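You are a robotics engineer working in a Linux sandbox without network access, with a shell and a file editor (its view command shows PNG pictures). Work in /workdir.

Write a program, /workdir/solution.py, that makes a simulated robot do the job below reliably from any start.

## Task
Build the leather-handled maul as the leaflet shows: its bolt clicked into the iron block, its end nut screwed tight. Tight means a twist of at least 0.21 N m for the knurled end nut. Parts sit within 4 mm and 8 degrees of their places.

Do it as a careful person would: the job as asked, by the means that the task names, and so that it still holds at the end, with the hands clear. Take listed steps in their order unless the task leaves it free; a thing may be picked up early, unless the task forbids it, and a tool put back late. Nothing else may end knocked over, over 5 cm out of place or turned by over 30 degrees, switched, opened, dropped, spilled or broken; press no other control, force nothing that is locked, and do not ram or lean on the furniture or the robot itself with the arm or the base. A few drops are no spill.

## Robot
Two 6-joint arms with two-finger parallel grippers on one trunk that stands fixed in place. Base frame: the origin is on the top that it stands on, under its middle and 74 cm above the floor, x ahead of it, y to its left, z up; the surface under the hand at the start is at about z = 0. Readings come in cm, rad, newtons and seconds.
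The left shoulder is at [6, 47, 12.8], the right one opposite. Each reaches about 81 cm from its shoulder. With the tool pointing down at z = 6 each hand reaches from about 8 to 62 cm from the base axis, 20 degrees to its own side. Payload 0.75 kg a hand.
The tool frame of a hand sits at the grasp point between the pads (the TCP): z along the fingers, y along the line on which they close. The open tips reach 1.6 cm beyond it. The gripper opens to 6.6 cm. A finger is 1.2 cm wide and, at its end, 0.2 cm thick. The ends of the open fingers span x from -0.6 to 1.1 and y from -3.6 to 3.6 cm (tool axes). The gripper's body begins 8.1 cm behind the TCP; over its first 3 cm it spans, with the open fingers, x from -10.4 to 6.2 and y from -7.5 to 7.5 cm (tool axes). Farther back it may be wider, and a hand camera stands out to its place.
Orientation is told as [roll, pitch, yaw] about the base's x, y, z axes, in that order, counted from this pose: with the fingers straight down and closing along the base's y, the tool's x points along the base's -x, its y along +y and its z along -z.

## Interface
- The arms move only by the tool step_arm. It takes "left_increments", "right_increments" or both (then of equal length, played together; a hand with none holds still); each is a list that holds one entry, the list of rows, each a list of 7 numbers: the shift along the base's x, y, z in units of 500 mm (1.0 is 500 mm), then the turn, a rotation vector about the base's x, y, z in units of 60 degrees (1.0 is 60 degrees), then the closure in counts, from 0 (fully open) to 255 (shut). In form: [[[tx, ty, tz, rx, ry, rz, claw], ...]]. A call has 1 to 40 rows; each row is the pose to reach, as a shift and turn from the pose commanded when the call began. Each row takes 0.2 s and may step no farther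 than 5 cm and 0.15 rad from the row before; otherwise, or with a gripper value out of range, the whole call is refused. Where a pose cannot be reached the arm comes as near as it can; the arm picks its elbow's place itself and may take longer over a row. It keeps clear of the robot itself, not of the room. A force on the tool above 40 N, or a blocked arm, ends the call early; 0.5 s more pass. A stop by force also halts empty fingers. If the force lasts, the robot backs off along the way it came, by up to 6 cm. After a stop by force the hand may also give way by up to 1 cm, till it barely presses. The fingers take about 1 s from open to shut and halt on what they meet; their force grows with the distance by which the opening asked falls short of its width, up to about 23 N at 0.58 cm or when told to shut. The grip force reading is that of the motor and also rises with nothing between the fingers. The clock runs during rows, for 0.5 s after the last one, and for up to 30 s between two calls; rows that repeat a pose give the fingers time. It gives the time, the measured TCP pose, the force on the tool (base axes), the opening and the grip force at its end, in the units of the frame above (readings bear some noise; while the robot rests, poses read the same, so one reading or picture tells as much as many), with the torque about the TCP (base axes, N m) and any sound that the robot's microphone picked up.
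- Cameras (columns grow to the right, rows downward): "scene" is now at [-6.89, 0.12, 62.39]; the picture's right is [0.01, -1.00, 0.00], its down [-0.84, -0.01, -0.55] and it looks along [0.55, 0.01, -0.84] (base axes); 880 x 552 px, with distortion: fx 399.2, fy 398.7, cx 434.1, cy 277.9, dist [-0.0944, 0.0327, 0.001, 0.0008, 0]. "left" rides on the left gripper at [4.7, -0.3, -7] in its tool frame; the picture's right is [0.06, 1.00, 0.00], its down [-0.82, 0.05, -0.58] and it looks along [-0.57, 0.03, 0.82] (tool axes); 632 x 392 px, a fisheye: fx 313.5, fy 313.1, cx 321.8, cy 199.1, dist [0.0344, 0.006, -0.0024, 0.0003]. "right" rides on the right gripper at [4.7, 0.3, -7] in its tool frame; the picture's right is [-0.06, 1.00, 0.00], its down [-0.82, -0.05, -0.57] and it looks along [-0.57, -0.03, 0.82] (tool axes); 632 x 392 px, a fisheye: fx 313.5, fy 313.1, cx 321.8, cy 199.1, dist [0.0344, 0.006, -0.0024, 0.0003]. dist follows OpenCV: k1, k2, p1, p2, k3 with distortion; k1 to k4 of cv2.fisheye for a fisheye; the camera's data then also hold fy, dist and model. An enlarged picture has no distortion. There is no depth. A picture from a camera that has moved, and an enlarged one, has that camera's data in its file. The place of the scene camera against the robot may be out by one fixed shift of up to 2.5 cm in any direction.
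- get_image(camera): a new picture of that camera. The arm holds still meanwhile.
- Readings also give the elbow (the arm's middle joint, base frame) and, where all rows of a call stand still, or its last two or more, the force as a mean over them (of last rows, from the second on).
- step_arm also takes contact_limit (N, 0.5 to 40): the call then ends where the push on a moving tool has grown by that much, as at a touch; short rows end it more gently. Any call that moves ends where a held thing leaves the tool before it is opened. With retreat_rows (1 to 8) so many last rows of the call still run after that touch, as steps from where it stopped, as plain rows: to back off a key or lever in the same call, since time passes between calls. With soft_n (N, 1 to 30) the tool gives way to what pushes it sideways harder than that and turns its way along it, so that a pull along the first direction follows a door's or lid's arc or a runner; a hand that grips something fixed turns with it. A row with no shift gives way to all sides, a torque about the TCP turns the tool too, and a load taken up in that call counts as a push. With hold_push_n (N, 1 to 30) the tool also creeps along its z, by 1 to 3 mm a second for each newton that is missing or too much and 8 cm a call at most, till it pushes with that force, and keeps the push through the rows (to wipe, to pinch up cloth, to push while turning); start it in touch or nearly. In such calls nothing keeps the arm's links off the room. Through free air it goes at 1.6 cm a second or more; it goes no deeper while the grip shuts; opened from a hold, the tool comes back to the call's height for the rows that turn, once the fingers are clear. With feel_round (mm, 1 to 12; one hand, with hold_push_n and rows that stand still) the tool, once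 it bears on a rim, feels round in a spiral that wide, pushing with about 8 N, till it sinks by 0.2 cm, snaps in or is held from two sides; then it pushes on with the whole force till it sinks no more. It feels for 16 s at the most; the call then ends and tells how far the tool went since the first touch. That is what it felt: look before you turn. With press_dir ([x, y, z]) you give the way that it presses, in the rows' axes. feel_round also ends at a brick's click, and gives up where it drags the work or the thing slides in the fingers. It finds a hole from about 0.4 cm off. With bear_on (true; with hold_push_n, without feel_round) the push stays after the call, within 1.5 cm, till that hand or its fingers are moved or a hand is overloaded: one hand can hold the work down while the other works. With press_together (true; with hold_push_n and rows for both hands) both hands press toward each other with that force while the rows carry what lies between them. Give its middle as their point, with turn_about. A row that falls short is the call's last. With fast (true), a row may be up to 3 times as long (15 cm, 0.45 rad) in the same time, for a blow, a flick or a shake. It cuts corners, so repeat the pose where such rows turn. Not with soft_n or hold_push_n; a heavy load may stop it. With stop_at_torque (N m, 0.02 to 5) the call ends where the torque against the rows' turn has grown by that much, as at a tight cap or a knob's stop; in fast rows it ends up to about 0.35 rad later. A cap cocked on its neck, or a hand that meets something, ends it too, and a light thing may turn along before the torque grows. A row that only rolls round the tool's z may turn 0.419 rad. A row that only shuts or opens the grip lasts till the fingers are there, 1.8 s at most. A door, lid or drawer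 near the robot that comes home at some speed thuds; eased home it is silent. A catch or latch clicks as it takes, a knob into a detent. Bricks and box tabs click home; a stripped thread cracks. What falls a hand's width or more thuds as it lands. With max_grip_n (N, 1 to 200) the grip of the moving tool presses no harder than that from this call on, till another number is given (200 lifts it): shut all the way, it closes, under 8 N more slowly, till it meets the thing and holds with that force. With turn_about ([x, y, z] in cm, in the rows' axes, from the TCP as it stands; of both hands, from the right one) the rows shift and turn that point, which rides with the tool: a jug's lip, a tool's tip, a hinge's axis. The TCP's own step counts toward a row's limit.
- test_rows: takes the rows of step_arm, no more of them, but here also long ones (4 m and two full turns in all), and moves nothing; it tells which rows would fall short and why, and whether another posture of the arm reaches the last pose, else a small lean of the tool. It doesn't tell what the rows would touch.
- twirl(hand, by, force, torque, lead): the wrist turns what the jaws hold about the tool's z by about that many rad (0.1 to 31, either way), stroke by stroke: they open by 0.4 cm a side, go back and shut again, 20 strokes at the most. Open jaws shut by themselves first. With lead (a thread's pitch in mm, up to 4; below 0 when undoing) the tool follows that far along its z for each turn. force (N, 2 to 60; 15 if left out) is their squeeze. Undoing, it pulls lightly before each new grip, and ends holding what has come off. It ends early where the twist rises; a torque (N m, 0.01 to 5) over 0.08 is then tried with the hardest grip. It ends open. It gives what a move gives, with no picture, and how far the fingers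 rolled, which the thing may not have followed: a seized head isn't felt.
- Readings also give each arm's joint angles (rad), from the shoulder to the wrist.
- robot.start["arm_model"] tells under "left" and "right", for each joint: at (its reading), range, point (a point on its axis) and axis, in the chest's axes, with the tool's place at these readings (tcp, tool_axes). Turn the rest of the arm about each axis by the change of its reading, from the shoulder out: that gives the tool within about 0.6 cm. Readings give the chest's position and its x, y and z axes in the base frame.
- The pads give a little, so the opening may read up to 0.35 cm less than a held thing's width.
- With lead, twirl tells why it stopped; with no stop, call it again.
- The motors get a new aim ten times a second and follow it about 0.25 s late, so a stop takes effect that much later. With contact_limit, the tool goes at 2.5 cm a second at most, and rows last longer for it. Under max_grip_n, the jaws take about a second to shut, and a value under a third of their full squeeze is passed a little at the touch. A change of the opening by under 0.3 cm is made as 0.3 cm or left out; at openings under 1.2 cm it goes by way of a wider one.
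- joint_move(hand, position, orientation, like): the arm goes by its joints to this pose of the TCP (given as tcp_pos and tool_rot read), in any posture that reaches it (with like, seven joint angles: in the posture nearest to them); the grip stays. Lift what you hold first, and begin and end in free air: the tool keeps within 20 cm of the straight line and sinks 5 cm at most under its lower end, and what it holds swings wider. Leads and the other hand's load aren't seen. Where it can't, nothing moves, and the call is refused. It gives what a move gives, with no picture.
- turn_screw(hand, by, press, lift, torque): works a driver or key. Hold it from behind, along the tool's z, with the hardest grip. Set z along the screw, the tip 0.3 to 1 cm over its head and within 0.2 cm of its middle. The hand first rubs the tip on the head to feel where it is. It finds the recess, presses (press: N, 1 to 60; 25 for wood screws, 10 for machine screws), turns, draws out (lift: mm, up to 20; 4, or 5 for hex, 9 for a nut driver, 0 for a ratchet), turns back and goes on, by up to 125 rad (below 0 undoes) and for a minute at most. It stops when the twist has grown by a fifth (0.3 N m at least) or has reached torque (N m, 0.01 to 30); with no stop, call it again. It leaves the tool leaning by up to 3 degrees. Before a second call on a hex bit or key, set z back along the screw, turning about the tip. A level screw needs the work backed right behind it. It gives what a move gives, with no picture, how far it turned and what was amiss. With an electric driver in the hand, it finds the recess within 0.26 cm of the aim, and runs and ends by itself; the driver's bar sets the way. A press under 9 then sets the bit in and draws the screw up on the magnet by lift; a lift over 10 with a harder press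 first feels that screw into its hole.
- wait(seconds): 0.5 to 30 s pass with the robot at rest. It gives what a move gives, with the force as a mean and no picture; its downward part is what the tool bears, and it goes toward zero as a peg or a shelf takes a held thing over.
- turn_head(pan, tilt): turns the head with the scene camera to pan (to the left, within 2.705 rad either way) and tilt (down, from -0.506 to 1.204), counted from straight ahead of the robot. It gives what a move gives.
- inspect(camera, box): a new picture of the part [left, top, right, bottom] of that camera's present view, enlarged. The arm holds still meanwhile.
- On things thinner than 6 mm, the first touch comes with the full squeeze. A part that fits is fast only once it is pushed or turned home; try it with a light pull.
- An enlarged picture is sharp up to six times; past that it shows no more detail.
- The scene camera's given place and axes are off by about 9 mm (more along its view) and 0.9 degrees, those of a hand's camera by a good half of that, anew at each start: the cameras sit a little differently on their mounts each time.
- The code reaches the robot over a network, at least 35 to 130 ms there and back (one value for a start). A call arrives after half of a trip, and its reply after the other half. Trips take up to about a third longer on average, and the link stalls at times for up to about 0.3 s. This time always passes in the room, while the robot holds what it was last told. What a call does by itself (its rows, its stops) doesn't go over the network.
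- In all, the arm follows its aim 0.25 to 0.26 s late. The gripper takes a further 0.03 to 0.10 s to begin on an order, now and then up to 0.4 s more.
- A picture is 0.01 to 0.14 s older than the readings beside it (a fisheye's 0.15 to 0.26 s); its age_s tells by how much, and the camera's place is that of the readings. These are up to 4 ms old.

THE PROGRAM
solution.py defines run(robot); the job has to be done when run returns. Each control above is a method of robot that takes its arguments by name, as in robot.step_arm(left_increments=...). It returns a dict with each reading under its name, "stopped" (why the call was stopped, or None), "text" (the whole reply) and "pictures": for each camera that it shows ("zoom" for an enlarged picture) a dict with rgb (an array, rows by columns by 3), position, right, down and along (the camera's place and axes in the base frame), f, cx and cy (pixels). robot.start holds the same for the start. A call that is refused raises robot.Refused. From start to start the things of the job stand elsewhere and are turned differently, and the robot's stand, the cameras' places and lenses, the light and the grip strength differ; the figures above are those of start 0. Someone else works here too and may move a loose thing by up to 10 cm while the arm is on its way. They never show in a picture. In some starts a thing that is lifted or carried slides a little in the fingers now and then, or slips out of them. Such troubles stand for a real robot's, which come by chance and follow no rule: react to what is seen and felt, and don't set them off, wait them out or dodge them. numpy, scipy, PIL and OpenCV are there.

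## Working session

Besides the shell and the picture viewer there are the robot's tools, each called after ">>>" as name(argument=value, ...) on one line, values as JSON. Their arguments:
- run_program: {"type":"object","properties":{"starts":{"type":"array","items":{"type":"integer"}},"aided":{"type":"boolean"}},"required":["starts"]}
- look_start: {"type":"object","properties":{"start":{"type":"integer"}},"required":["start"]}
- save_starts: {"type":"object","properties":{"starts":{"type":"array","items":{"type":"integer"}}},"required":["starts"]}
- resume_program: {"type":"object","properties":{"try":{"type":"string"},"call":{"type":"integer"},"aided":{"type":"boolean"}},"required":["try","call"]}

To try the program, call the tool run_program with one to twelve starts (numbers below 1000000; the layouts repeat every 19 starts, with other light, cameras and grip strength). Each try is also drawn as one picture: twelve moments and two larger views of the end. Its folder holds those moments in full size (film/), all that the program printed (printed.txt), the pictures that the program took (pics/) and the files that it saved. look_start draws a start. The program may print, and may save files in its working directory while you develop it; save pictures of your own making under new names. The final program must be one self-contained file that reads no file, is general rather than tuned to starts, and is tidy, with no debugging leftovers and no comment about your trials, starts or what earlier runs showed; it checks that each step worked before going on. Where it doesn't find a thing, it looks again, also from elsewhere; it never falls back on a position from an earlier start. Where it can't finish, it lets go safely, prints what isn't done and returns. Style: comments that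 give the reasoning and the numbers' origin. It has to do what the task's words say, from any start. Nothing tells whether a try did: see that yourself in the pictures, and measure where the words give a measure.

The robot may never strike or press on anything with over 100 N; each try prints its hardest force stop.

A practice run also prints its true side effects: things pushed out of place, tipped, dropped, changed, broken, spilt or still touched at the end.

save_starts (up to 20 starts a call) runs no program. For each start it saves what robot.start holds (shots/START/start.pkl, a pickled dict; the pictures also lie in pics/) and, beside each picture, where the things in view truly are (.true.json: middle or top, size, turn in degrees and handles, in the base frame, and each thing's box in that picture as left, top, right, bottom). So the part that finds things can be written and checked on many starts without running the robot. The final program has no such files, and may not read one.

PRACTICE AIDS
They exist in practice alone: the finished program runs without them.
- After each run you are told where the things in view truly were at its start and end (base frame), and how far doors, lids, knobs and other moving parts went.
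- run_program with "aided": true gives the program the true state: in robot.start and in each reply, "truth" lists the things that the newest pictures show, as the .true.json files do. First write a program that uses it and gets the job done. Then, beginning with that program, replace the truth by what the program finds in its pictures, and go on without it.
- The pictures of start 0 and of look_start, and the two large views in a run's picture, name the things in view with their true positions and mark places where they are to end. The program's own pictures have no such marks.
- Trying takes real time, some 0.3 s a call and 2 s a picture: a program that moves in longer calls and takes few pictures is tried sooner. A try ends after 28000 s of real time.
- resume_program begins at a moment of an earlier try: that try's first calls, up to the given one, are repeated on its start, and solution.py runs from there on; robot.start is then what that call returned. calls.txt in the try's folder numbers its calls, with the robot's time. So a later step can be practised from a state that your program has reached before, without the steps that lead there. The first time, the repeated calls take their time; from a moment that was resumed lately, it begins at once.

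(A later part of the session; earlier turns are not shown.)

>>> run_program(starts=[91,92,93,94,95,96,97,98,99,100,101,102])

```text
start 91: the program ran to its end; ended at 941 s after 532 calls; force stops 0; side effects: none; picture: runs/040_start91/film.png
truly, at the start (base frame, cm): iron block middle [26.6, -5.8, 1.8], turned -85.0 degrees; nylon maul head middle [30.1, 11.0, 3.2], turned -90.0 degrees; brass end plate middle [20.8, 25.5, 0.9], turned -90.0 degrees; brass end plate middle [20.8, 17.5, 0.9], turned -90.0 degrees; silver ferrule middle [20.8, 10.0, 1.2], turned -90.0 degrees; steel core weight middle [30.3, 18.0, 3.1], turned -90.0 degrees; tan leather grip ring middle [30.3, -21.3, 1.2], turned -91.0 degrees; black leather grip ring middle [21.8, -21.2, 1.2], turned -91.0 degrees; black leather grip ring middle [30.0, -35.3, 1.2], turned -91.0 degrees; red leather grip ring middle [30.2, -28.3, 1.2], turned -91.0 degrees; tan leather grip ring middle [21.7, -28.2, 1.2], turned -91.0 degrees; brass pommel middle [21.5, -35.7, 1.1], turned -91.0 degrees; long hex bolt middle [30.3, 25.5, 10.6], turned -90.0 degrees; knurled end nut middle [25.9, -41.7, 1.4], turned -91.0 degrees; leaflet middle [49.2, 6.2, 13.3], turned -85.0 degrees; head parts tray middle [25.3, 18.0, 0.9], turned -90.0 degrees
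truly, at the end (base frame, cm): iron block middle [26.6, -5.8, 1.8], turned -85.0 degrees; nylon maul head middle [26.6, -6.0, 7.3], turned -113.0 degrees; brass end plate middle [26.5, -5.8, 10.5], turned -147.0 degrees; brass end plate middle [26.6, -5.8, 4.1], turned -29.0 degrees; silver ferrule middle [26.5, -5.8, 11.7], turned -113.0 degrees; steel core weight middle [26.6, -5.9, 7.2], turned -59.0 degrees; tan leather grip ring middle [26.6, -5.8, 13.3], turned -46.0 degrees; black leather grip ring middle [26.6, -5.9, 18.1], turned -75.0 degrees; black leather grip ring middle [26.6, -5.9, 14.9], turned -146.0 degrees; red leather grip ring middle [26.6, -5.9, 16.5], turned -141.0 degrees; tan leather grip ring middle [26.6, -5.9, 19.7], turned -65.0 degrees; brass pommel middle [26.6, -5.9, 21.1], turned -11.0 degrees; long hex bolt middle [26.6, -5.8, 12.4], turned -86.0 degrees; knurled end nut middle [26.6, -5.8, 22.7], turned -116.0 degrees; grip parts tray middle [25.6, -31.3, 0.7], turned -91.0 degrees; head parts tray middle [25.3, 18.0, 0.9], turned -90.0 degrees
The maul is built, and its nut has taken 0.33 N m.

start 92: the program ran to its end; ended at 898 s after 510 calls; force stops 0; side effects: none; picture: runs/040_start92/film.png
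truly, at the start (base frame, cm): iron block middle [31.8, -3.4, 1.8], turned -86.0 degrees; nylon maul head middle [35.1, 16.0, 3.2], turned -90.0 degrees; brass end plate middle [25.8, 30.5, 0.9], turned -90.0 degrees; brass end plate middle [25.8, 22.5, 0.9], turned -90.0 degrees; silver ferrule middle [25.8, 15.0, 1.2], turned -90.0 degrees; steel core weight middle [35.3, 23.0, 3.1], turned -90.0 degrees; tan leather grip ring middle [35.5, -18.0, 1.2], turned -92.0 degrees; black leather grip ring middle [27.0, -17.8, 1.2], turned -92.0 degrees; black leather grip ring middle [35.1, -32.0, 1.2], turned -92.0 degrees; red leather grip ring middle [35.3, -25.0, 1.2], turned -92.0 degrees; tan leather grip ring middle [26.8, -24.8, 1.2], turned -92.0 degrees; brass pommel middle [15.6, -34.0, 0.7], turned -72.0 degrees; long hex bolt middle [35.3, 30.5, 10.6], turned -90.0 degrees; knurled end nut middle [30.9, -38.4, 1.4], turned -92.0 degrees; head parts tray middle [30.3, 23.0, 0.9], turned -90.0 degrees; leaflet middle [58.0, -12.4, 13.3], turned -88.0 degrees
truly, at the end (base frame, cm): iron block middle [31.8, -3.4, 1.8], turned -86.0 degrees; nylon maul head middle [31.8, -3.4, 7.3], turned -113.0 degrees; brass end plate middle [31.8, -3.3, 4.1], turned -22.0 degrees; brass end plate middle [31.8, -3.4, 10.6], turned -109.0 degrees; silver ferrule middle [31.9, -3.3, 11.7], turned -110.0 degrees; steel core weight middle [31.8, -3.4, 7.2], turned -53.0 degrees; tan leather grip ring middle [31.8, -3.4, 19.7], turned -84.0 degrees; black leather grip ring middle [31.8, -3.4, 18.1], turned -89.0 degrees; black leather grip ring middle [31.8, -3.4, 14.9], turned -5.0 degrees; red leather grip ring middle [31.8, -3.4, 16.5], turned -71.0 degrees; tan leather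 grip ring middle [31.8, -3.3, 13.3], turned -147.0 degrees; brass pommel middle [31.8, -3.4, 21.1], turned 43.0 degrees; long hex bolt middle [31.8, -3.4, 12.4], turned -27.0 degrees; knurled end nut middle [31.8, -3.4, 22.7], turned -54.0 degrees; grip parts tray middle [30.8, -27.9, 0.7], turned -91.0 degrees; head parts tray middle [30.3, 23.0, 0.9], turned -90.0 degrees
The maul is built, and its nut has taken 0.41 N m.

start 93: the program ran to its end; ended at 872 s after 463 calls; force stops 0; side effects: none; picture: runs/040_start93/film.png
truly, at the start (base frame, cm): iron block middle [25.1, 0.1, 1.8], turned -144.0 degrees; nylon maul head middle [25.1, 16.0, 3.2], turned -90.0 degrees; brass end plate middle [15.8, 30.5, 0.9], turned -90.0 degrees; brass end plate middle [15.8, 22.5, 0.9], turned -90.0 degrees; silver ferrule middle [15.8, 15.0, 1.2], turned -90.0 degrees; steel core weight middle [25.3, 23.0, 3.1], turned -90.0 degrees; tan leather grip ring middle [25.6, -17.3, 1.2], turned -94.0 degrees; black leather grip ring middle [17.1, -16.7, 1.2], turned -94.0 degrees; black leather grip ring middle [24.6, -31.3, 1.2], turned -94.0 degrees; red leather grip ring middle [25.1, -24.3, 1.2], turned -94.0 degrees; tan leather grip ring middle [16.6, -23.7, 1.2], turned -94.0 degrees; brass pommel middle [1.5, -32.6, 0.7], turned 25.0 degrees; long hex bolt middle [25.3, 30.5, 10.6], turned -90.0 degrees; knurled end nut middle [20.2, -37.5, 1.4], turned -94.0 degrees; leaflet middle [45.5, 6.3, 13.3], turned -89.0 degrees; head parts tray middle [20.3, 23.0, 0.9], turned -90.0 degrees
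truly, at the end (base frame, cm): iron block middle [25.2, 0.1, 1.8], turned -145.0 degrees; nylon maul head middle [25.1, 0.0, 7.3], turned -107.0 degrees; brass end plate middle [25.2, 0.0, 10.5], turned -178.0 degrees; brass end plate middle [25.1, 0.0, 4.1], turned 157.0 degrees; silver ferrule middle [25.1, 0.0, 11.7], turned -100.0 degrees; steel core weight middle [25.2, 0.0, 7.2], turned -53.0 degrees; tan leather grip ring middle [25.2, 0.0, 19.7], turned -87.0 degrees; black leather grip ring middle [25.2, 0.0, 14.9], turned -96.0 degrees; black leather grip ring middle [25.1, 0.0, 18.1], turned -40.0 degrees; red leather grip ring middle [25.2, 0.0, 16.5], turned -65.0 degrees; tan leather grip ring middle [25.2, 0.1, 13.3], turned -71.0 degrees; brass pommel middle [25.2, 0.0, 21.1], turned 94.0 degrees; long hex bolt middle [25.2, 0.1, 12.4], turned -146.0 degrees; knurled end nut middle [25.2, 0.1, 22.7], turned 83.0 degrees; grip parts tray middle [20.4, -27.0, 0.7], turned -94.0 degrees; head parts tray middle [20.3, 23.0, 0.9], turned -90.0 degrees
The maul is built, and its nut has taken 0.44 N m.

start 94: the program ran to its end; ended at 917 s after 527 calls; force stops 0; side effects: none; picture: runs/040_start94/film.png
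truly, at the start (base frame, cm): iron block middle [28.3, -0.1, 1.8], turned 100.0 degrees; nylon maul head middle [30.1, 16.0, 3.2], turned -90.0 degrees; brass end plate middle [20.8, 30.5, 0.9], turned -90.0 degrees; brass end plate middle [20.8, 22.5, 0.9], turned -90.0 degrees; silver ferrule middle [20.8, 15.0, 1.2], turned -90.0 degrees; steel core weight middle [30.3, 23.0, 3.1], turned -90.0 degrees; tan leather grip ring middle [29.8, -16.5, 1.2], turned -90.0 degrees; black leather grip ring middle [21.3, -16.5, 1.2], turned -90.0 degrees; black leather grip ring middle [29.8, -30.5, 1.2], turned -90.0 degrees; red leather grip ring middle [29.8, -23.5, 1.2], turned -90.0 degrees; tan leather grip ring middle [21.3, -23.5, 1.2], turned -90.0 degrees; brass pommel middle [9.9, -27.9, 0.7], turned 48.0 degrees; long hex bolt middle [30.3, 30.5, 10.6], turned -90.0 degrees; knurled end nut middle [25.8, -37.0, 1.4], turned -90.0 degrees; head parts tray middle [25.3, 23.0, 0.9], turned -90.0 degrees; grip parts tray middle [25.3, -26.5, 0.7], turned -90.0 degrees
truly, at the end (base frame, cm): iron block middle [28.3, -0.1, 1.8], turned 99.0 degrees; nylon maul head middle [28.2, -0.1, 7.3], turned -107.0 degrees; brass end plate middle [28.3, -0.1, 4.1], turned 166.0 degrees; brass end plate middle [28.3, 0.0, 10.6], turned -100.0 degrees; silver ferrule middle [28.4, -0.1, 11.7], turned -106.0 degrees; steel core weight middle [28.3, -0.1, 7.2], turned -58.0 degrees; tan leather grip ring middle [28.3, -0.1, 13.3], turned -148.0 degrees; black leather grip ring middle [28.3, -0.1, 18.1], turned -73.0 degrees; black leather grip ring middle [28.3, 0.0, 14.9], turned -145.0 degrees; red leather grip ring middle [28.3, 0.0, 16.5], turned -57.0 degrees; tan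 leather grip ring middle [28.4, -0.1, 19.7], turned -96.0 degrees; brass pommel middle [28.3, 0.0, 21.1], turned 79.0 degrees; long hex bolt middle [28.3, -0.1, 12.4], turned -21.0 degrees; knurled end nut middle [28.3, -0.1, 22.7], turned -114.0 degrees; grip parts tray middle [25.3, -26.5, 0.7], turned -90.0 degrees; head parts tray middle [25.3, 23.0, 0.9], turned -90.0 degrees
The maul is built, and its nut has taken 0.39 N m.

start 95: the program ran to its end; ended at 888 s after 519 calls; force stops 0; side effects: none; picture: runs/040_start95/film.png
truly, at the start (base frame, cm): iron block middle [37.7, -1.2, 1.8], turned 153.0 degrees; nylon maul head middle [35.6, 14.7, 3.2], turned -91.0 degrees; brass end plate middle [26.5, 29.3, 0.9], turned -91.0 degrees; brass end plate middle [26.4, 21.3, 0.9], turned -91.0 degrees; silver ferrule middle [26.3, 13.8, 1.2], turned -91.0 degrees; steel core weight middle [35.9, 21.7, 3.1], turned -91.0 degrees; tan leather grip ring middle [34.8, -16.5, 1.2], turned -90.0 degrees; black leather grip ring middle [26.3, -16.5, 1.2], turned -90.0 degrees; black leather grip ring middle [34.8, -30.5, 1.2], turned -90.0 degrees; red leather grip ring middle [34.8, -23.5, 1.2], turned -90.0 degrees; tan leather grip ring middle [26.3, -23.5, 1.2], turned -90.0 degrees; brass pommel middle [26.3, -31.0, 1.1], turned -90.0 degrees; long hex bolt middle [36.0, 29.2, 10.6], turned -91.0 degrees; knurled end nut middle [30.8, -37.0, 1.4], turned -90.0 degrees; head parts tray middle [30.9, 21.8, 0.9], turned -91.0 degrees; leaflet middle [57.8, -4.3, 13.3], turned -90.0 degrees
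truly, at the end (base frame, cm): iron block middle [37.7, -1.2, 1.8], turned 153.0 degrees; nylon maul head middle [37.8, -1.4, 7.3], turned -106.0 degrees; brass end plate middle [37.7, -1.3, 4.1], turned -45.0 degrees; brass end plate middle [37.8, -1.3, 10.5], turned -104.0 degrees; silver ferrule middle [37.8, -1.2, 11.7], turned -105.0 degrees; steel core weight middle [37.7, -1.3, 7.2], turned -47.0 degrees; tan leather grip ring middle [37.8, -1.3, 19.7], turned -85.0 degrees; black leather grip ring middle [37.8, -1.3, 18.1], turned -94.0 degrees; black leather grip ring middle [37.7, -1.3, 14.9], turned -148.0 degrees; red leather grip ring middle [37.7, -1.3, 16.5], turned -75.0 degrees; tan leather grip ring middle [37.7, -1.3, 13.3], turned -73.0 degrees; brass pommel middle [37.7, -1.3, 21.1], turned -66.0 degrees; long hex bolt middle [37.7, -1.3, 12.4], turned -86.0 degrees; knurled end nut middle [37.7, -1.3, 22.7], turned -63.0 degrees; grip parts tray middle [30.3, -26.5, 0.7], turned -90.0 degrees; head parts tray middle [30.9, 21.8, 0.9], turned -91.0 degrees
The maul is built, and its nut has taken 0.43 N m.

start 96: the program ran to its end; ended at 970 s after 539 calls; force stops 0; side effects: none; picture: runs/040_start96/film.png
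truly, at the start (base frame, cm): iron block middle [38.6, -7.1, 1.8], turned -109.0 degrees; nylon maul head middle [35.1, 11.0, 3.2], turned -90.0 degrees; brass end plate middle [25.8, 25.5, 0.9], turned -90.0 degrees; brass end plate middle [25.8, 17.5, 0.9], turned -90.0 degrees; silver ferrule middle [25.8, 10.0, 1.2], turned -90.0 degrees; steel core weight middle [35.3, 18.0, 3.1], turned -90.0 degrees; tan leather grip ring middle [33.9, -21.5, 1.2], turned -90.0 degrees; black leather grip ring middle [25.4, -21.6, 1.2], turned -90.0 degrees; black leather grip ring middle [34.0, -35.5, 1.2], turned -90.0 degrees; red leather grip ring middle [33.9, -28.5, 1.2], turned -90.0 degrees; tan leather grip ring middle [25.4, -28.6, 1.2], turned -90.0 degrees; brass pommel middle [10.1, -32.5, 0.7], turned -36.0 degrees; long hex bolt middle [35.3, 25.5, 10.6], turned -90.0 degrees; knurled end nut middle [30.0, -42.0, 1.4], turned -90.0 degrees; grip parts tray middle [29.4, -31.5, 0.7], turned -90.0 degrees; head parts tray middle [30.3, 18.0, 0.9], turned -90.0 degrees
truly, at the end (base frame, cm): iron block middle [38.6, -7.2, 1.8], turned -109.0 degrees; nylon maul head middle [38.6, -7.1, 7.3], turned -111.0 degrees; brass end plate middle [38.6, -7.2, 4.1], turned -51.0 degrees; brass end plate middle [38.6, -7.2, 10.5], turned -103.0 degrees; silver ferrule middle [38.6, -7.2, 11.7], turned -103.0 degrees; steel core weight middle [38.6, -7.2, 7.2], turned -50.0 degrees; tan leather grip ring middle [38.6, -7.2, 19.7], turned -105.0 degrees; black leather grip ring middle [38.6, -7.2, 18.1], turned -102.0 degrees; black leather grip ring middle [38.6, -7.2, 14.9], turned -152.0 degrees; red leather grip ring middle [38.6, -7.1, 16.5], turned -81.0 degrees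; tan leather grip ring middle [38.6, -7.2, 13.3], turned -90.0 degrees; brass pommel middle [38.6, -7.1, 21.1], turned 49.0 degrees; long hex bolt middle [38.6, -7.2, 12.4], turned -110.0 degrees; knurled end nut middle [38.6, -7.2, 22.7], turned -83.0 degrees; grip parts tray middle [29.4, -31.5, 0.7], turned -90.0 degrees; head parts tray middle [30.3, 18.0, 0.9], turned -90.0 degrees
Trouble: the nylon head slipped out of the fingers.
The maul is built, and its nut has taken 0.43 N m.

start 97: the program ran to its end; ended at 962 s after 565 calls; force stops 0; side effects: none; picture: runs/040_start97/film.png
truly, at the start (base frame, cm): iron block middle [36.3, 1.4, 1.8], turned -89.0 degrees; nylon maul head middle [35.1, 16.0, 3.2], turned -90.0 degrees; brass end plate middle [25.8, 30.5, 0.9], turned -90.0 degrees; brass end plate middle [25.8, 22.5, 0.9], turned -90.0 degrees; silver ferrule middle [25.8, 15.0, 1.2], turned -90.0 degrees; steel core weight middle [35.3, 23.0, 3.1], turned -90.0 degrees; tan leather grip ring middle [34.8, -16.5, 1.2], turned -90.0 degrees; black leather grip ring middle [26.3, -16.5, 1.2], turned -90.0 degrees; black leather grip ring middle [34.8, -30.5, 1.2], turned -90.0 degrees; red leather grip ring middle [34.8, -23.5, 1.2], turned -90.0 degrees; tan leather grip ring middle [26.3, -23.5, 1.2], turned -90.0 degrees; brass pommel middle [13.3, -34.3, 0.7], turned -6.0 degrees; long hex bolt middle [35.3, 30.5, 10.6], turned -90.0 degrees; knurled end nut middle [30.8, -37.0, 1.4], turned -90.0 degrees; head parts tray middle [30.3, 23.0, 0.9], turned -90.0 degrees; grip parts tray middle [30.3, -26.5, 0.7], turned -90.0 degrees
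truly, at the end (base frame, cm): iron block middle [36.3, 1.4, 1.8], turned -89.0 degrees; nylon maul head middle [36.2, 1.3, 7.3], turned -103.0 degrees; brass end plate middle [36.3, 1.3, 4.1], turned -28.0 degrees; brass end plate middle [36.3, 1.4, 10.5], turned -43.0 degrees; silver ferrule middle [36.3, 1.4, 11.7], turned -99.0 degrees; steel core weight middle [36.2, 1.3, 7.2], turned -48.0 degrees; tan leather grip ring middle [36.3, 1.4, 19.7], turned -83.0 degrees; black leather grip ring middle [36.3, 1.4, 18.1], turned -92.0 degrees; black leather grip ring middle [36.3, 1.4, 14.9], turned -152.0 degrees; red leather grip ring middle [36.3, 1.4, 16.5], turned -74.0 degrees; tan leather grip ring middle [36.3, 1.4, 13.3], turned -86.0 degrees; brass pommel middle [36.3, 1.4, 21.1], turned 117.0 degrees; long hex bolt middle [36.3, 1.4, 12.4], turned -89.0 degrees; knurled end nut middle [36.3, 1.4, 22.7], turned -58.0 degrees; grip parts tray middle [30.3, -26.5, 0.7], turned -90.0 degrees; head parts tray middle [30.3, 23.0, 0.9], turned -90.0 degrees
The maul is built, and its nut has taken 0.46 N m.

start 98: the program ran to its end; ended at 894 s after 491 calls; force stops 0; side effects: none; picture: runs/040_start98/film.png
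truly, at the start (base frame, cm): iron block middle [25.8, 4.4, 1.8], turned 18.0 degrees; nylon maul head middle [25.1, 21.0, 3.2], turned -90.0 degrees; brass end plate middle [15.8, 35.5, 0.9], turned -90.0 degrees; brass end plate middle [15.8, 27.5, 0.9], turned -90.0 degrees; silver ferrule middle [15.8, 20.0, 1.2], turned -90.0 degrees; steel core weight middle [25.3, 28.0, 3.1], turned -90.0 degrees; tan leather grip ring middle [24.8, -11.5, 1.2], turned -90.0 degrees; black leather grip ring middle [16.3, -11.5, 1.2], turned -90.0 degrees; black leather grip ring middle [24.8, -25.5, 1.2], turned -90.0 degrees; red leather grip ring middle [24.8, -18.5, 1.2], turned -90.0 degrees; tan leather grip ring middle [16.3, -18.5, 1.2], turned -90.0 degrees; brass pommel middle [5.9, -26.4, 0.7], turned 68.0 degrees; long hex bolt middle [25.3, 35.5, 10.6], turned -90.0 degrees; knurled end nut middle [20.8, -32.0, 1.4], turned -90.0 degrees; leaflet middle [47.3, 14.1, 13.3], turned -83.0 degrees; head parts tray middle [20.3, 28.0, 0.9], turned -90.0 degrees
truly, at the end (base frame, cm): iron block middle [25.8, 4.4, 1.8], turned 18.0 degrees; nylon maul head middle [25.9, 4.4, 7.3], turned -106.0 degrees; brass end plate middle [25.9, 4.4, 10.5], turned 74.0 degrees; brass end plate middle [25.9, 4.3, 4.1], turned 161.0 degrees; silver ferrule middle [25.9, 4.3, 11.7], turned -94.0 degrees; steel core weight middle [25.9, 4.3, 7.2], turned -33.0 degrees; tan leather grip ring middle [25.8, 4.4, 19.7], turned -79.0 degrees; black leather grip ring middle [25.9, 4.4, 18.1], turned -93.0 degrees; black leather grip ring middle [25.9, 4.4, 14.9], turned -134.0 degrees; red leather grip ring middle [25.9, 4.4, 16.5], turned -75.0 degrees; tan leather grip ring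 middle [25.8, 4.4, 13.3], turned -90.0 degrees; brass pommel middle [25.8, 4.4, 21.1], turned 94.0 degrees; long hex bolt middle [25.8, 4.4, 12.4], turned 18.0 degrees; knurled end nut middle [25.8, 4.4, 22.7], turned 43.0 degrees; head parts tray middle [20.3, 28.0, 0.9], turned -90.0 degrees; grip parts tray middle [20.3, -21.5, 0.7], turned -90.0 degrees
The maul is built, and its nut has taken 0.40 N m.

start 99: the program ran to its end; ended at 909 s after 501 calls; force stops 0; side effects: none; picture: runs/040_start99/film.png
truly, at the start (base frame, cm): iron block middle [24.2, -8.3, 1.8], turned -89.0 degrees; nylon maul head middle [30.1, 11.0, 3.2], turned -90.0 degrees; brass end plate middle [20.8, 25.5, 0.9], turned -90.0 degrees; brass end plate middle [20.8, 17.5, 0.9], turned -90.0 degrees; silver ferrule middle [20.8, 10.0, 1.2], turned -90.0 degrees; steel core weight middle [30.3, 18.0, 3.1], turned -90.0 degrees; tan leather grip ring middle [29.8, -21.5, 1.2], turned -90.0 degrees; black leather grip ring middle [21.3, -21.5, 1.2], turned -90.0 degrees; black leather grip ring middle [29.8, -35.5, 1.2], turned -90.0 degrees; red leather grip ring middle [29.8, -28.5, 1.2], turned -90.0 degrees; tan leather grip ring middle [21.3, -28.5, 1.2], turned -90.0 degrees; brass pommel middle [21.3, -36.0, 1.1], turned -90.0 degrees; long hex bolt middle [30.3, 25.5, 10.6], turned -90.0 degrees; knurled end nut middle [25.8, -42.0, 1.4], turned -90.0 degrees; grip parts tray middle [25.3, -31.5, 0.7], turned -90.0 degrees; head parts tray middle [25.3, 18.0, 0.9], turned -90.0 degrees
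truly, at the end (base frame, cm): iron block middle [24.2, -8.3, 1.8], turned -90.0 degrees; nylon maul head middle [24.2, -8.3, 7.3], turned -111.0 degrees; brass end plate middle [24.2, -8.3, 4.1], turned -29.0 degrees; brass end plate middle [24.2, -8.3, 10.5], turned -104.0 degrees; silver ferrule middle [24.3, -8.3, 11.7], turned -109.0 degrees; steel core weight middle [24.2, -8.3, 7.2], turned -59.0 degrees; tan leather grip ring middle [24.3, -8.3, 13.3], turned -140.0 degrees; black leather grip ring middle [24.3, -8.3, 18.1], turned -57.0 degrees; black leather grip ring middle [24.3, -8.3, 14.9], turned -139.0 degrees; red leather grip ring middle [24.3, -8.3, 16.5], turned -48.0 degrees; tan leather grip ring middle [24.3, -8.3, 19.7], turned -43.0 degrees; brass pommel middle [24.3, -8.3, 21.1], turned 12.0 degrees; long hex bolt middle [24.2, -8.3, 12.4], turned -29.0 degrees; knurled end nut middle [24.2, -8.3, 22.7], turned -110.0 degrees; grip parts tray middle [25.2, -31.5, 0.7], turned -90.0 degrees; head parts tray middle [25.3, 18.0, 0.9], turned -90.0 degrees
The core weight has slid in the fingers.
The core weight has slid in the fingers.
The maul is built, and its nut has taken 0.43 N m.

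start 100: the program ran to its end; ended at 878 s after 487 calls; force stops 0; side effects: none; picture: runs/040_start100/film.png
truly, at the start (base frame, cm): iron block middle [31.7, -7.0, 1.8], turned 103.0 degrees; nylon maul head middle [30.1, 11.0, 3.2], turned -90.0 degrees; brass end plate middle [20.8, 25.5, 0.9], turned -90.0 degrees; brass end plate middle [20.8, 17.5, 0.9], turned -90.0 degrees; silver ferrule middle [20.8, 10.0, 1.2], turned -90.0 degrees; steel core weight middle [30.3, 18.0, 3.1], turned -90.0 degrees; tan leather grip ring middle [29.2, -21.4, 1.2], turned -93.0 degrees; black leather grip ring middle [20.8, -20.9, 1.2], turned -93.0 degrees; black leather grip ring middle [28.4, -35.4, 1.2], turned -93.0 degrees; red leather grip ring middle [28.8, -28.4, 1.2], turned -93.0 degrees; tan leather grip ring middle [20.3, -27.9, 1.2], turned -93.0 degrees; brass pommel middle [19.9, -35.4, 1.1], turned -93.0 degrees; long hex bolt middle [30.3, 25.5, 10.6], turned -90.0 degrees; knurled end nut middle [24.0, -41.7, 1.4], turned -93.0 degrees; leaflet middle [51.9, 2.8, 13.3], turned -90.0 degrees; grip parts tray middle [24.2, -31.2, 0.7], turned -93.0 degrees
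truly, at the end (base frame, cm): iron block middle [31.7, -7.0, 1.8], turned 103.0 degrees; nylon maul head middle [31.7, -7.0, 7.3], turned -103.0 degrees; brass end plate middle [31.7, -7.0, 4.1], turned -23.0 degrees; brass end plate middle [31.6, -7.0, 10.5], turned -98.0 degrees; silver ferrule middle [31.7, -7.0, 11.7], turned -100.0 degrees; steel core weight middle [31.6, -7.0, 7.2], turned -52.0 degrees; tan leather grip ring middle [31.7, -7.0, 13.3], turned -51.0 degrees; black leather grip ring middle [31.7, -7.1, 18.1], turned -73.0 degrees; black leather grip ring middle [31.7, -7.0, 14.9], turned -147.0 degrees; red leather grip ring middle [31.7, -7.0, 16.5], turned -55.0 degrees; tan leather grip ring middle [31.7, -7.0, 19.7], turned -63.0 degrees; brass pommel middle [31.6, -7.1, 21.1], turned -4.0 degrees; long hex bolt middle [31.7, -7.0, 12.4], turned -78.0 degrees; knurled end nut middle [31.7, -7.0, 22.7], turned -137.0 degrees; grip parts tray middle [24.1, -31.2, 0.7], turned -93.0 degrees; head parts tray middle [25.3, 18.0, 0.9], turned -90.0 degrees
The maul is built, and its nut has taken 0.44 N m.

start 101: the program ran to its end; ended at 1014 s after 558 calls; force stops 0; side effects: none; picture: runs/040_start101/film.png
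truly, at the start (base frame, cm): iron block middle [32.3, -10.6, 1.8], turned 8.0 degrees; nylon maul head middle [30.1, 6.0, 3.2], turned -90.0 degrees; brass end plate middle [20.8, 20.5, 0.9], turned -90.0 degrees; brass end plate middle [20.8, 12.5, 0.9], turned -90.0 degrees; silver ferrule middle [20.8, 5.0, 1.2], turned -90.0 degrees; steel core weight middle [30.3, 13.0, 3.1], turned -90.0 degrees; tan leather grip ring middle [29.8, -26.5, 1.2], turned -90.0 degrees; black leather grip ring middle [21.3, -26.5, 1.2], turned -90.0 degrees; black leather grip ring middle [29.8, -40.5, 1.2], turned -90.0 degrees; red leather grip ring middle [29.8, -33.5, 1.2], turned -90.0 degrees; tan leather grip ring middle [21.3, -33.5, 1.2], turned -90.0 degrees; brass pommel middle [21.3, -41.0, 1.1], turned -90.0 degrees; long hex bolt middle [30.3, 20.5, 10.6], turned -90.0 degrees; knurled end nut middle [25.8, -47.0, 1.4], turned -90.0 degrees; head parts tray middle [25.3, 13.0, 0.9], turned -90.0 degrees; leaflet middle [53.2, -5.5, 13.3], turned -94.0 degrees
truly, at the end (base frame, cm): iron block middle [32.3, -10.6, 1.8], turned 7.0 degrees; nylon maul head middle [32.3, -10.7, 7.3], turned -99.0 degrees; brass end plate middle [32.3, -10.6, 4.1], turned -97.0 degrees; brass end plate middle [32.3, -10.7, 10.5], turned -95.0 degrees; silver ferrule middle [32.3, -10.7, 11.7], turned -97.0 degrees; steel core weight middle [32.3, -10.7, 7.2], turned -47.0 degrees; tan leather grip ring middle [32.2, -10.6, 13.3], turned -59.0 degrees; black leather grip ring middle [32.3, -10.7, 18.1], turned -70.0 degrees; black leather grip ring middle [32.3, -10.6, 14.9], turned 38.0 degrees; red leather grip ring middle [32.3, -10.6, 16.5], turned -59.0 degrees; tan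 leather grip ring middle [32.3, -10.6, 19.7], turned -26.0 degrees; brass pommel middle [32.3, -10.7, 21.1], turned 113.0 degrees; long hex bolt middle [32.3, -10.6, 12.4], turned -113.0 degrees; knurled end nut middle [32.3, -10.6, 22.7], turned -119.0 degrees; grip parts tray middle [25.4, -36.4, 0.7], turned -90.0 degrees; head parts tray middle [25.3, 13.0, 0.9], turned -90.0 degrees
The maul is built, and its nut has taken 0.34 N m.

start 102: the program ran to its end; ended at 956 s after 542 calls; force stops 0; side effects: none; picture: runs/040_start102/film.png
truly, at the start (base frame, cm): iron block middle [28.5, -6.5, 1.8], turned 156.0 degrees; nylon maul head middle [30.1, 11.0, 3.2], turned -90.0 degrees; brass end plate middle [20.8, 25.5, 0.9], turned -90.0 degrees; brass end plate middle [20.8, 17.5, 0.9], turned -90.0 degrees; silver ferrule middle [20.8, 10.0, 1.2], turned -90.0 degrees; steel core weight middle [30.3, 18.0, 3.1], turned -90.0 degrees; tan leather grip ring middle [30.0, -21.6, 1.2], turned -91.0 degrees; black leather grip ring middle [21.5, -21.4, 1.2], turned -91.0 degrees; black leather grip ring middle [29.7, -35.6, 1.2], turned -91.0 degrees; red leather grip ring middle [29.8, -28.6, 1.2], turned -91.0 degrees; tan leather grip ring middle [21.4, -28.4, 1.2], turned -91.0 degrees; brass pommel middle [21.2, -35.9, 1.1], turned -91.0 degrees; long hex bolt middle [30.3, 25.5, 10.6], turned -90.0 degrees; knurled end nut middle [25.6, -42.0, 1.4], turned -91.0 degrees; head parts tray middle [25.3, 18.0, 0.9], turned -90.0 degrees; grip parts tray middle [25.3, -31.5, 0.7], turned -91.0 degrees
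truly, at the end (base frame, cm): iron block middle [28.5, -6.5, 1.8], turned 156.0 degrees; nylon maul head middle [28.4, -6.5, 7.3], turned -108.0 degrees; brass end plate middle [28.5, -6.5, 4.1], turned -23.0 degrees; brass end plate middle [28.5, -6.4, 10.5], turned -103.0 degrees; silver ferrule middle [28.5, -6.5, 11.7], turned -108.0 degrees; steel core weight middle [28.5, -6.5, 7.2], turned -55.0 degrees; tan leather grip ring middle [28.6, -6.6, 13.3], turned -51.0 degrees; black leather grip ring middle [28.6, -6.5, 18.1], turned -82.0 degrees; black leather grip ring middle [28.6, -6.5, 14.9], turned -156.0 degrees; red leather grip ring middle [28.6, -6.5, 16.5], turned -148.0 degrees; tan leather grip ring middle [28.6, -6.5, 19.7], turned -77.0 degrees; brass pommel middle [28.6, -6.5, 21.1], turned -24.0 degrees; long hex bolt middle [28.5, -6.5, 12.4], turned -84.0 degrees; knurled end nut middle [28.5, -6.5, 22.7], turned -123.0 degrees; grip parts tray middle [25.3, -31.5, 0.7], turned -91.0 degrees; head parts tray middle [25.3, 18.0, 0.9], turned -90.0 degrees
The maul is built, and its nut has taken 0.28 N m.
```

View /workdir/runs/040_start96/film.png

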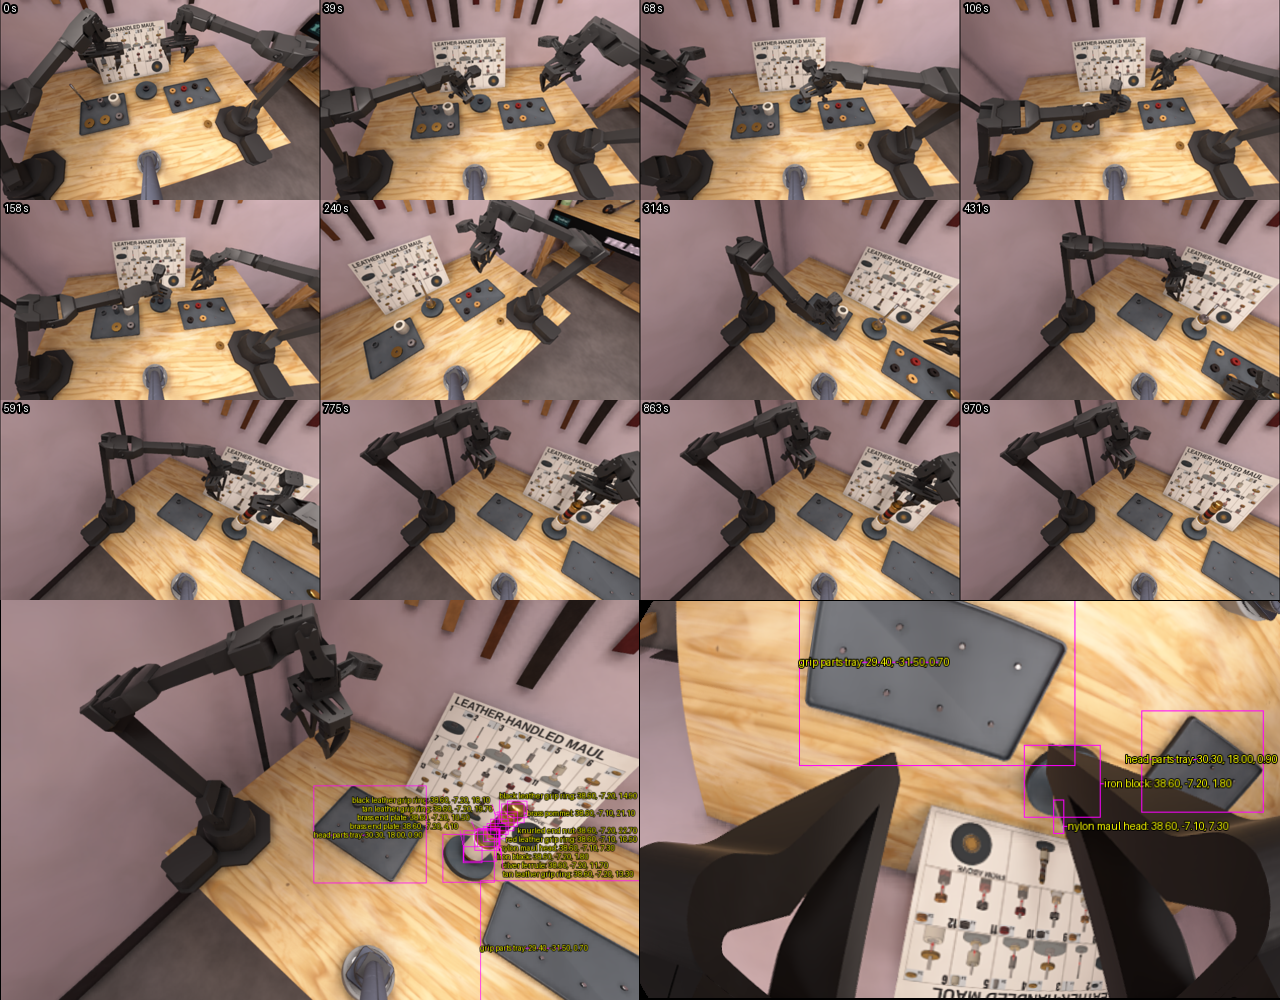

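View /workdir/runs/040_start102/film.png

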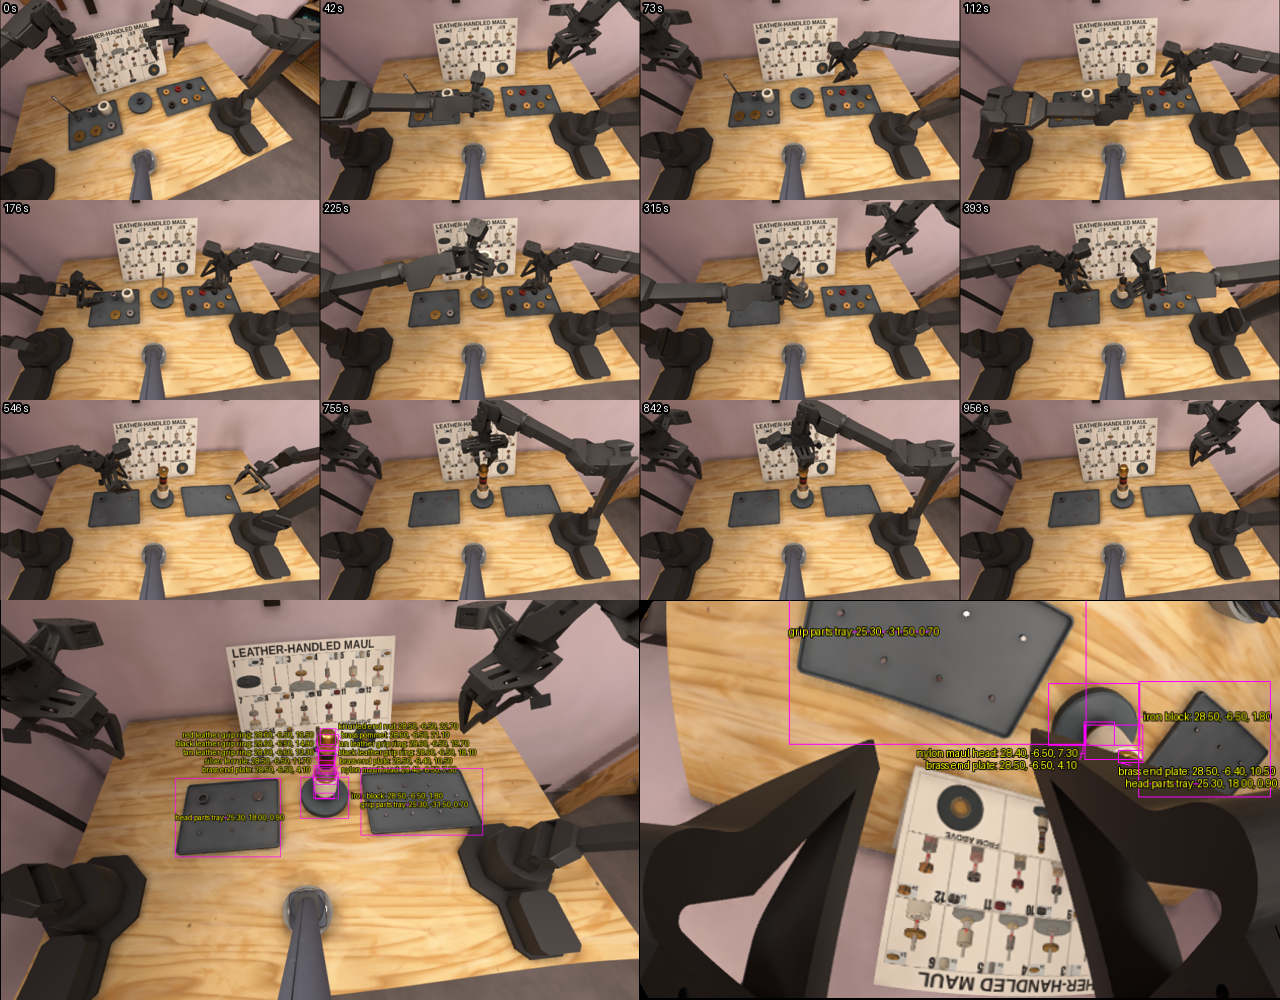

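```bash
cd /workdir && ls runs/040_start102 && ls runs/040_start102/pics | wc -l && tail -60 runs/040_start102/calls.txt | cut -c1-220
```

```text
calls.txt
film
film.png
pics
printed.txt
solution.py
420
483 860.8 s step_arm
484 862.1 s step_arm
485 863.7 s step_arm
486 865.3 s step_arm
487 866.7 s step_arm
488 868.0 s step_arm
489 869.6 s step_arm
490 871.2 s step_arm
491 872.6 s step_arm
492 873.8 s step_arm
493 877.7 s step_arm
494 877.8 s inspect
495 879.8 s step_arm
496 881.1 s step_arm
497 882.5 s step_arm
498 884.1 s step_arm
499 885.6 s step_arm
500 887.0 s step_arm
501 888.6 s step_arm
502 890.2 s step_arm
503 891.5 s step_arm
504 892.9 s step_arm
505 896.9 s step_arm
506 897.0 s inspect
507 898.9 s step_arm
508 900.3 s step_arm
509 901.6 s step_arm
510 903.2 s step_arm
511 904.8 s step_arm
512 906.2 s step_arm
513 907.5 s step_arm
514 909.1 s step_arm
515 910.7 s step_arm
516 911.9 s step_arm
517 915.8 s step_arm
518 915.9 s inspect
519 917.9 s step_arm
520 919.2 s step_arm
521 920.6 s step_arm
522 922.2 s step_arm
523 923.8 s step_arm
524 925.2 s step_arm
525 926.5 s step_arm
526 928.1 s step_arm
527 929.7 s step_arm
528 931.1 s step_arm
529 935.0 s step_arm
530 935.1 s inspect
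531 937.0 s step_arm
532 938.4 s step_arm
533 940.0 s step_arm
534 941.3 s step_arm
535 942.9 s step_arm
536 944.5 s step_arm
537 945.9 s step_arm
538 947.3 s step_arm
539 948.8 s step_arm
540 950.0 s step_arm
541 952.6 s step_arm
542 956.0 s step_arm
```

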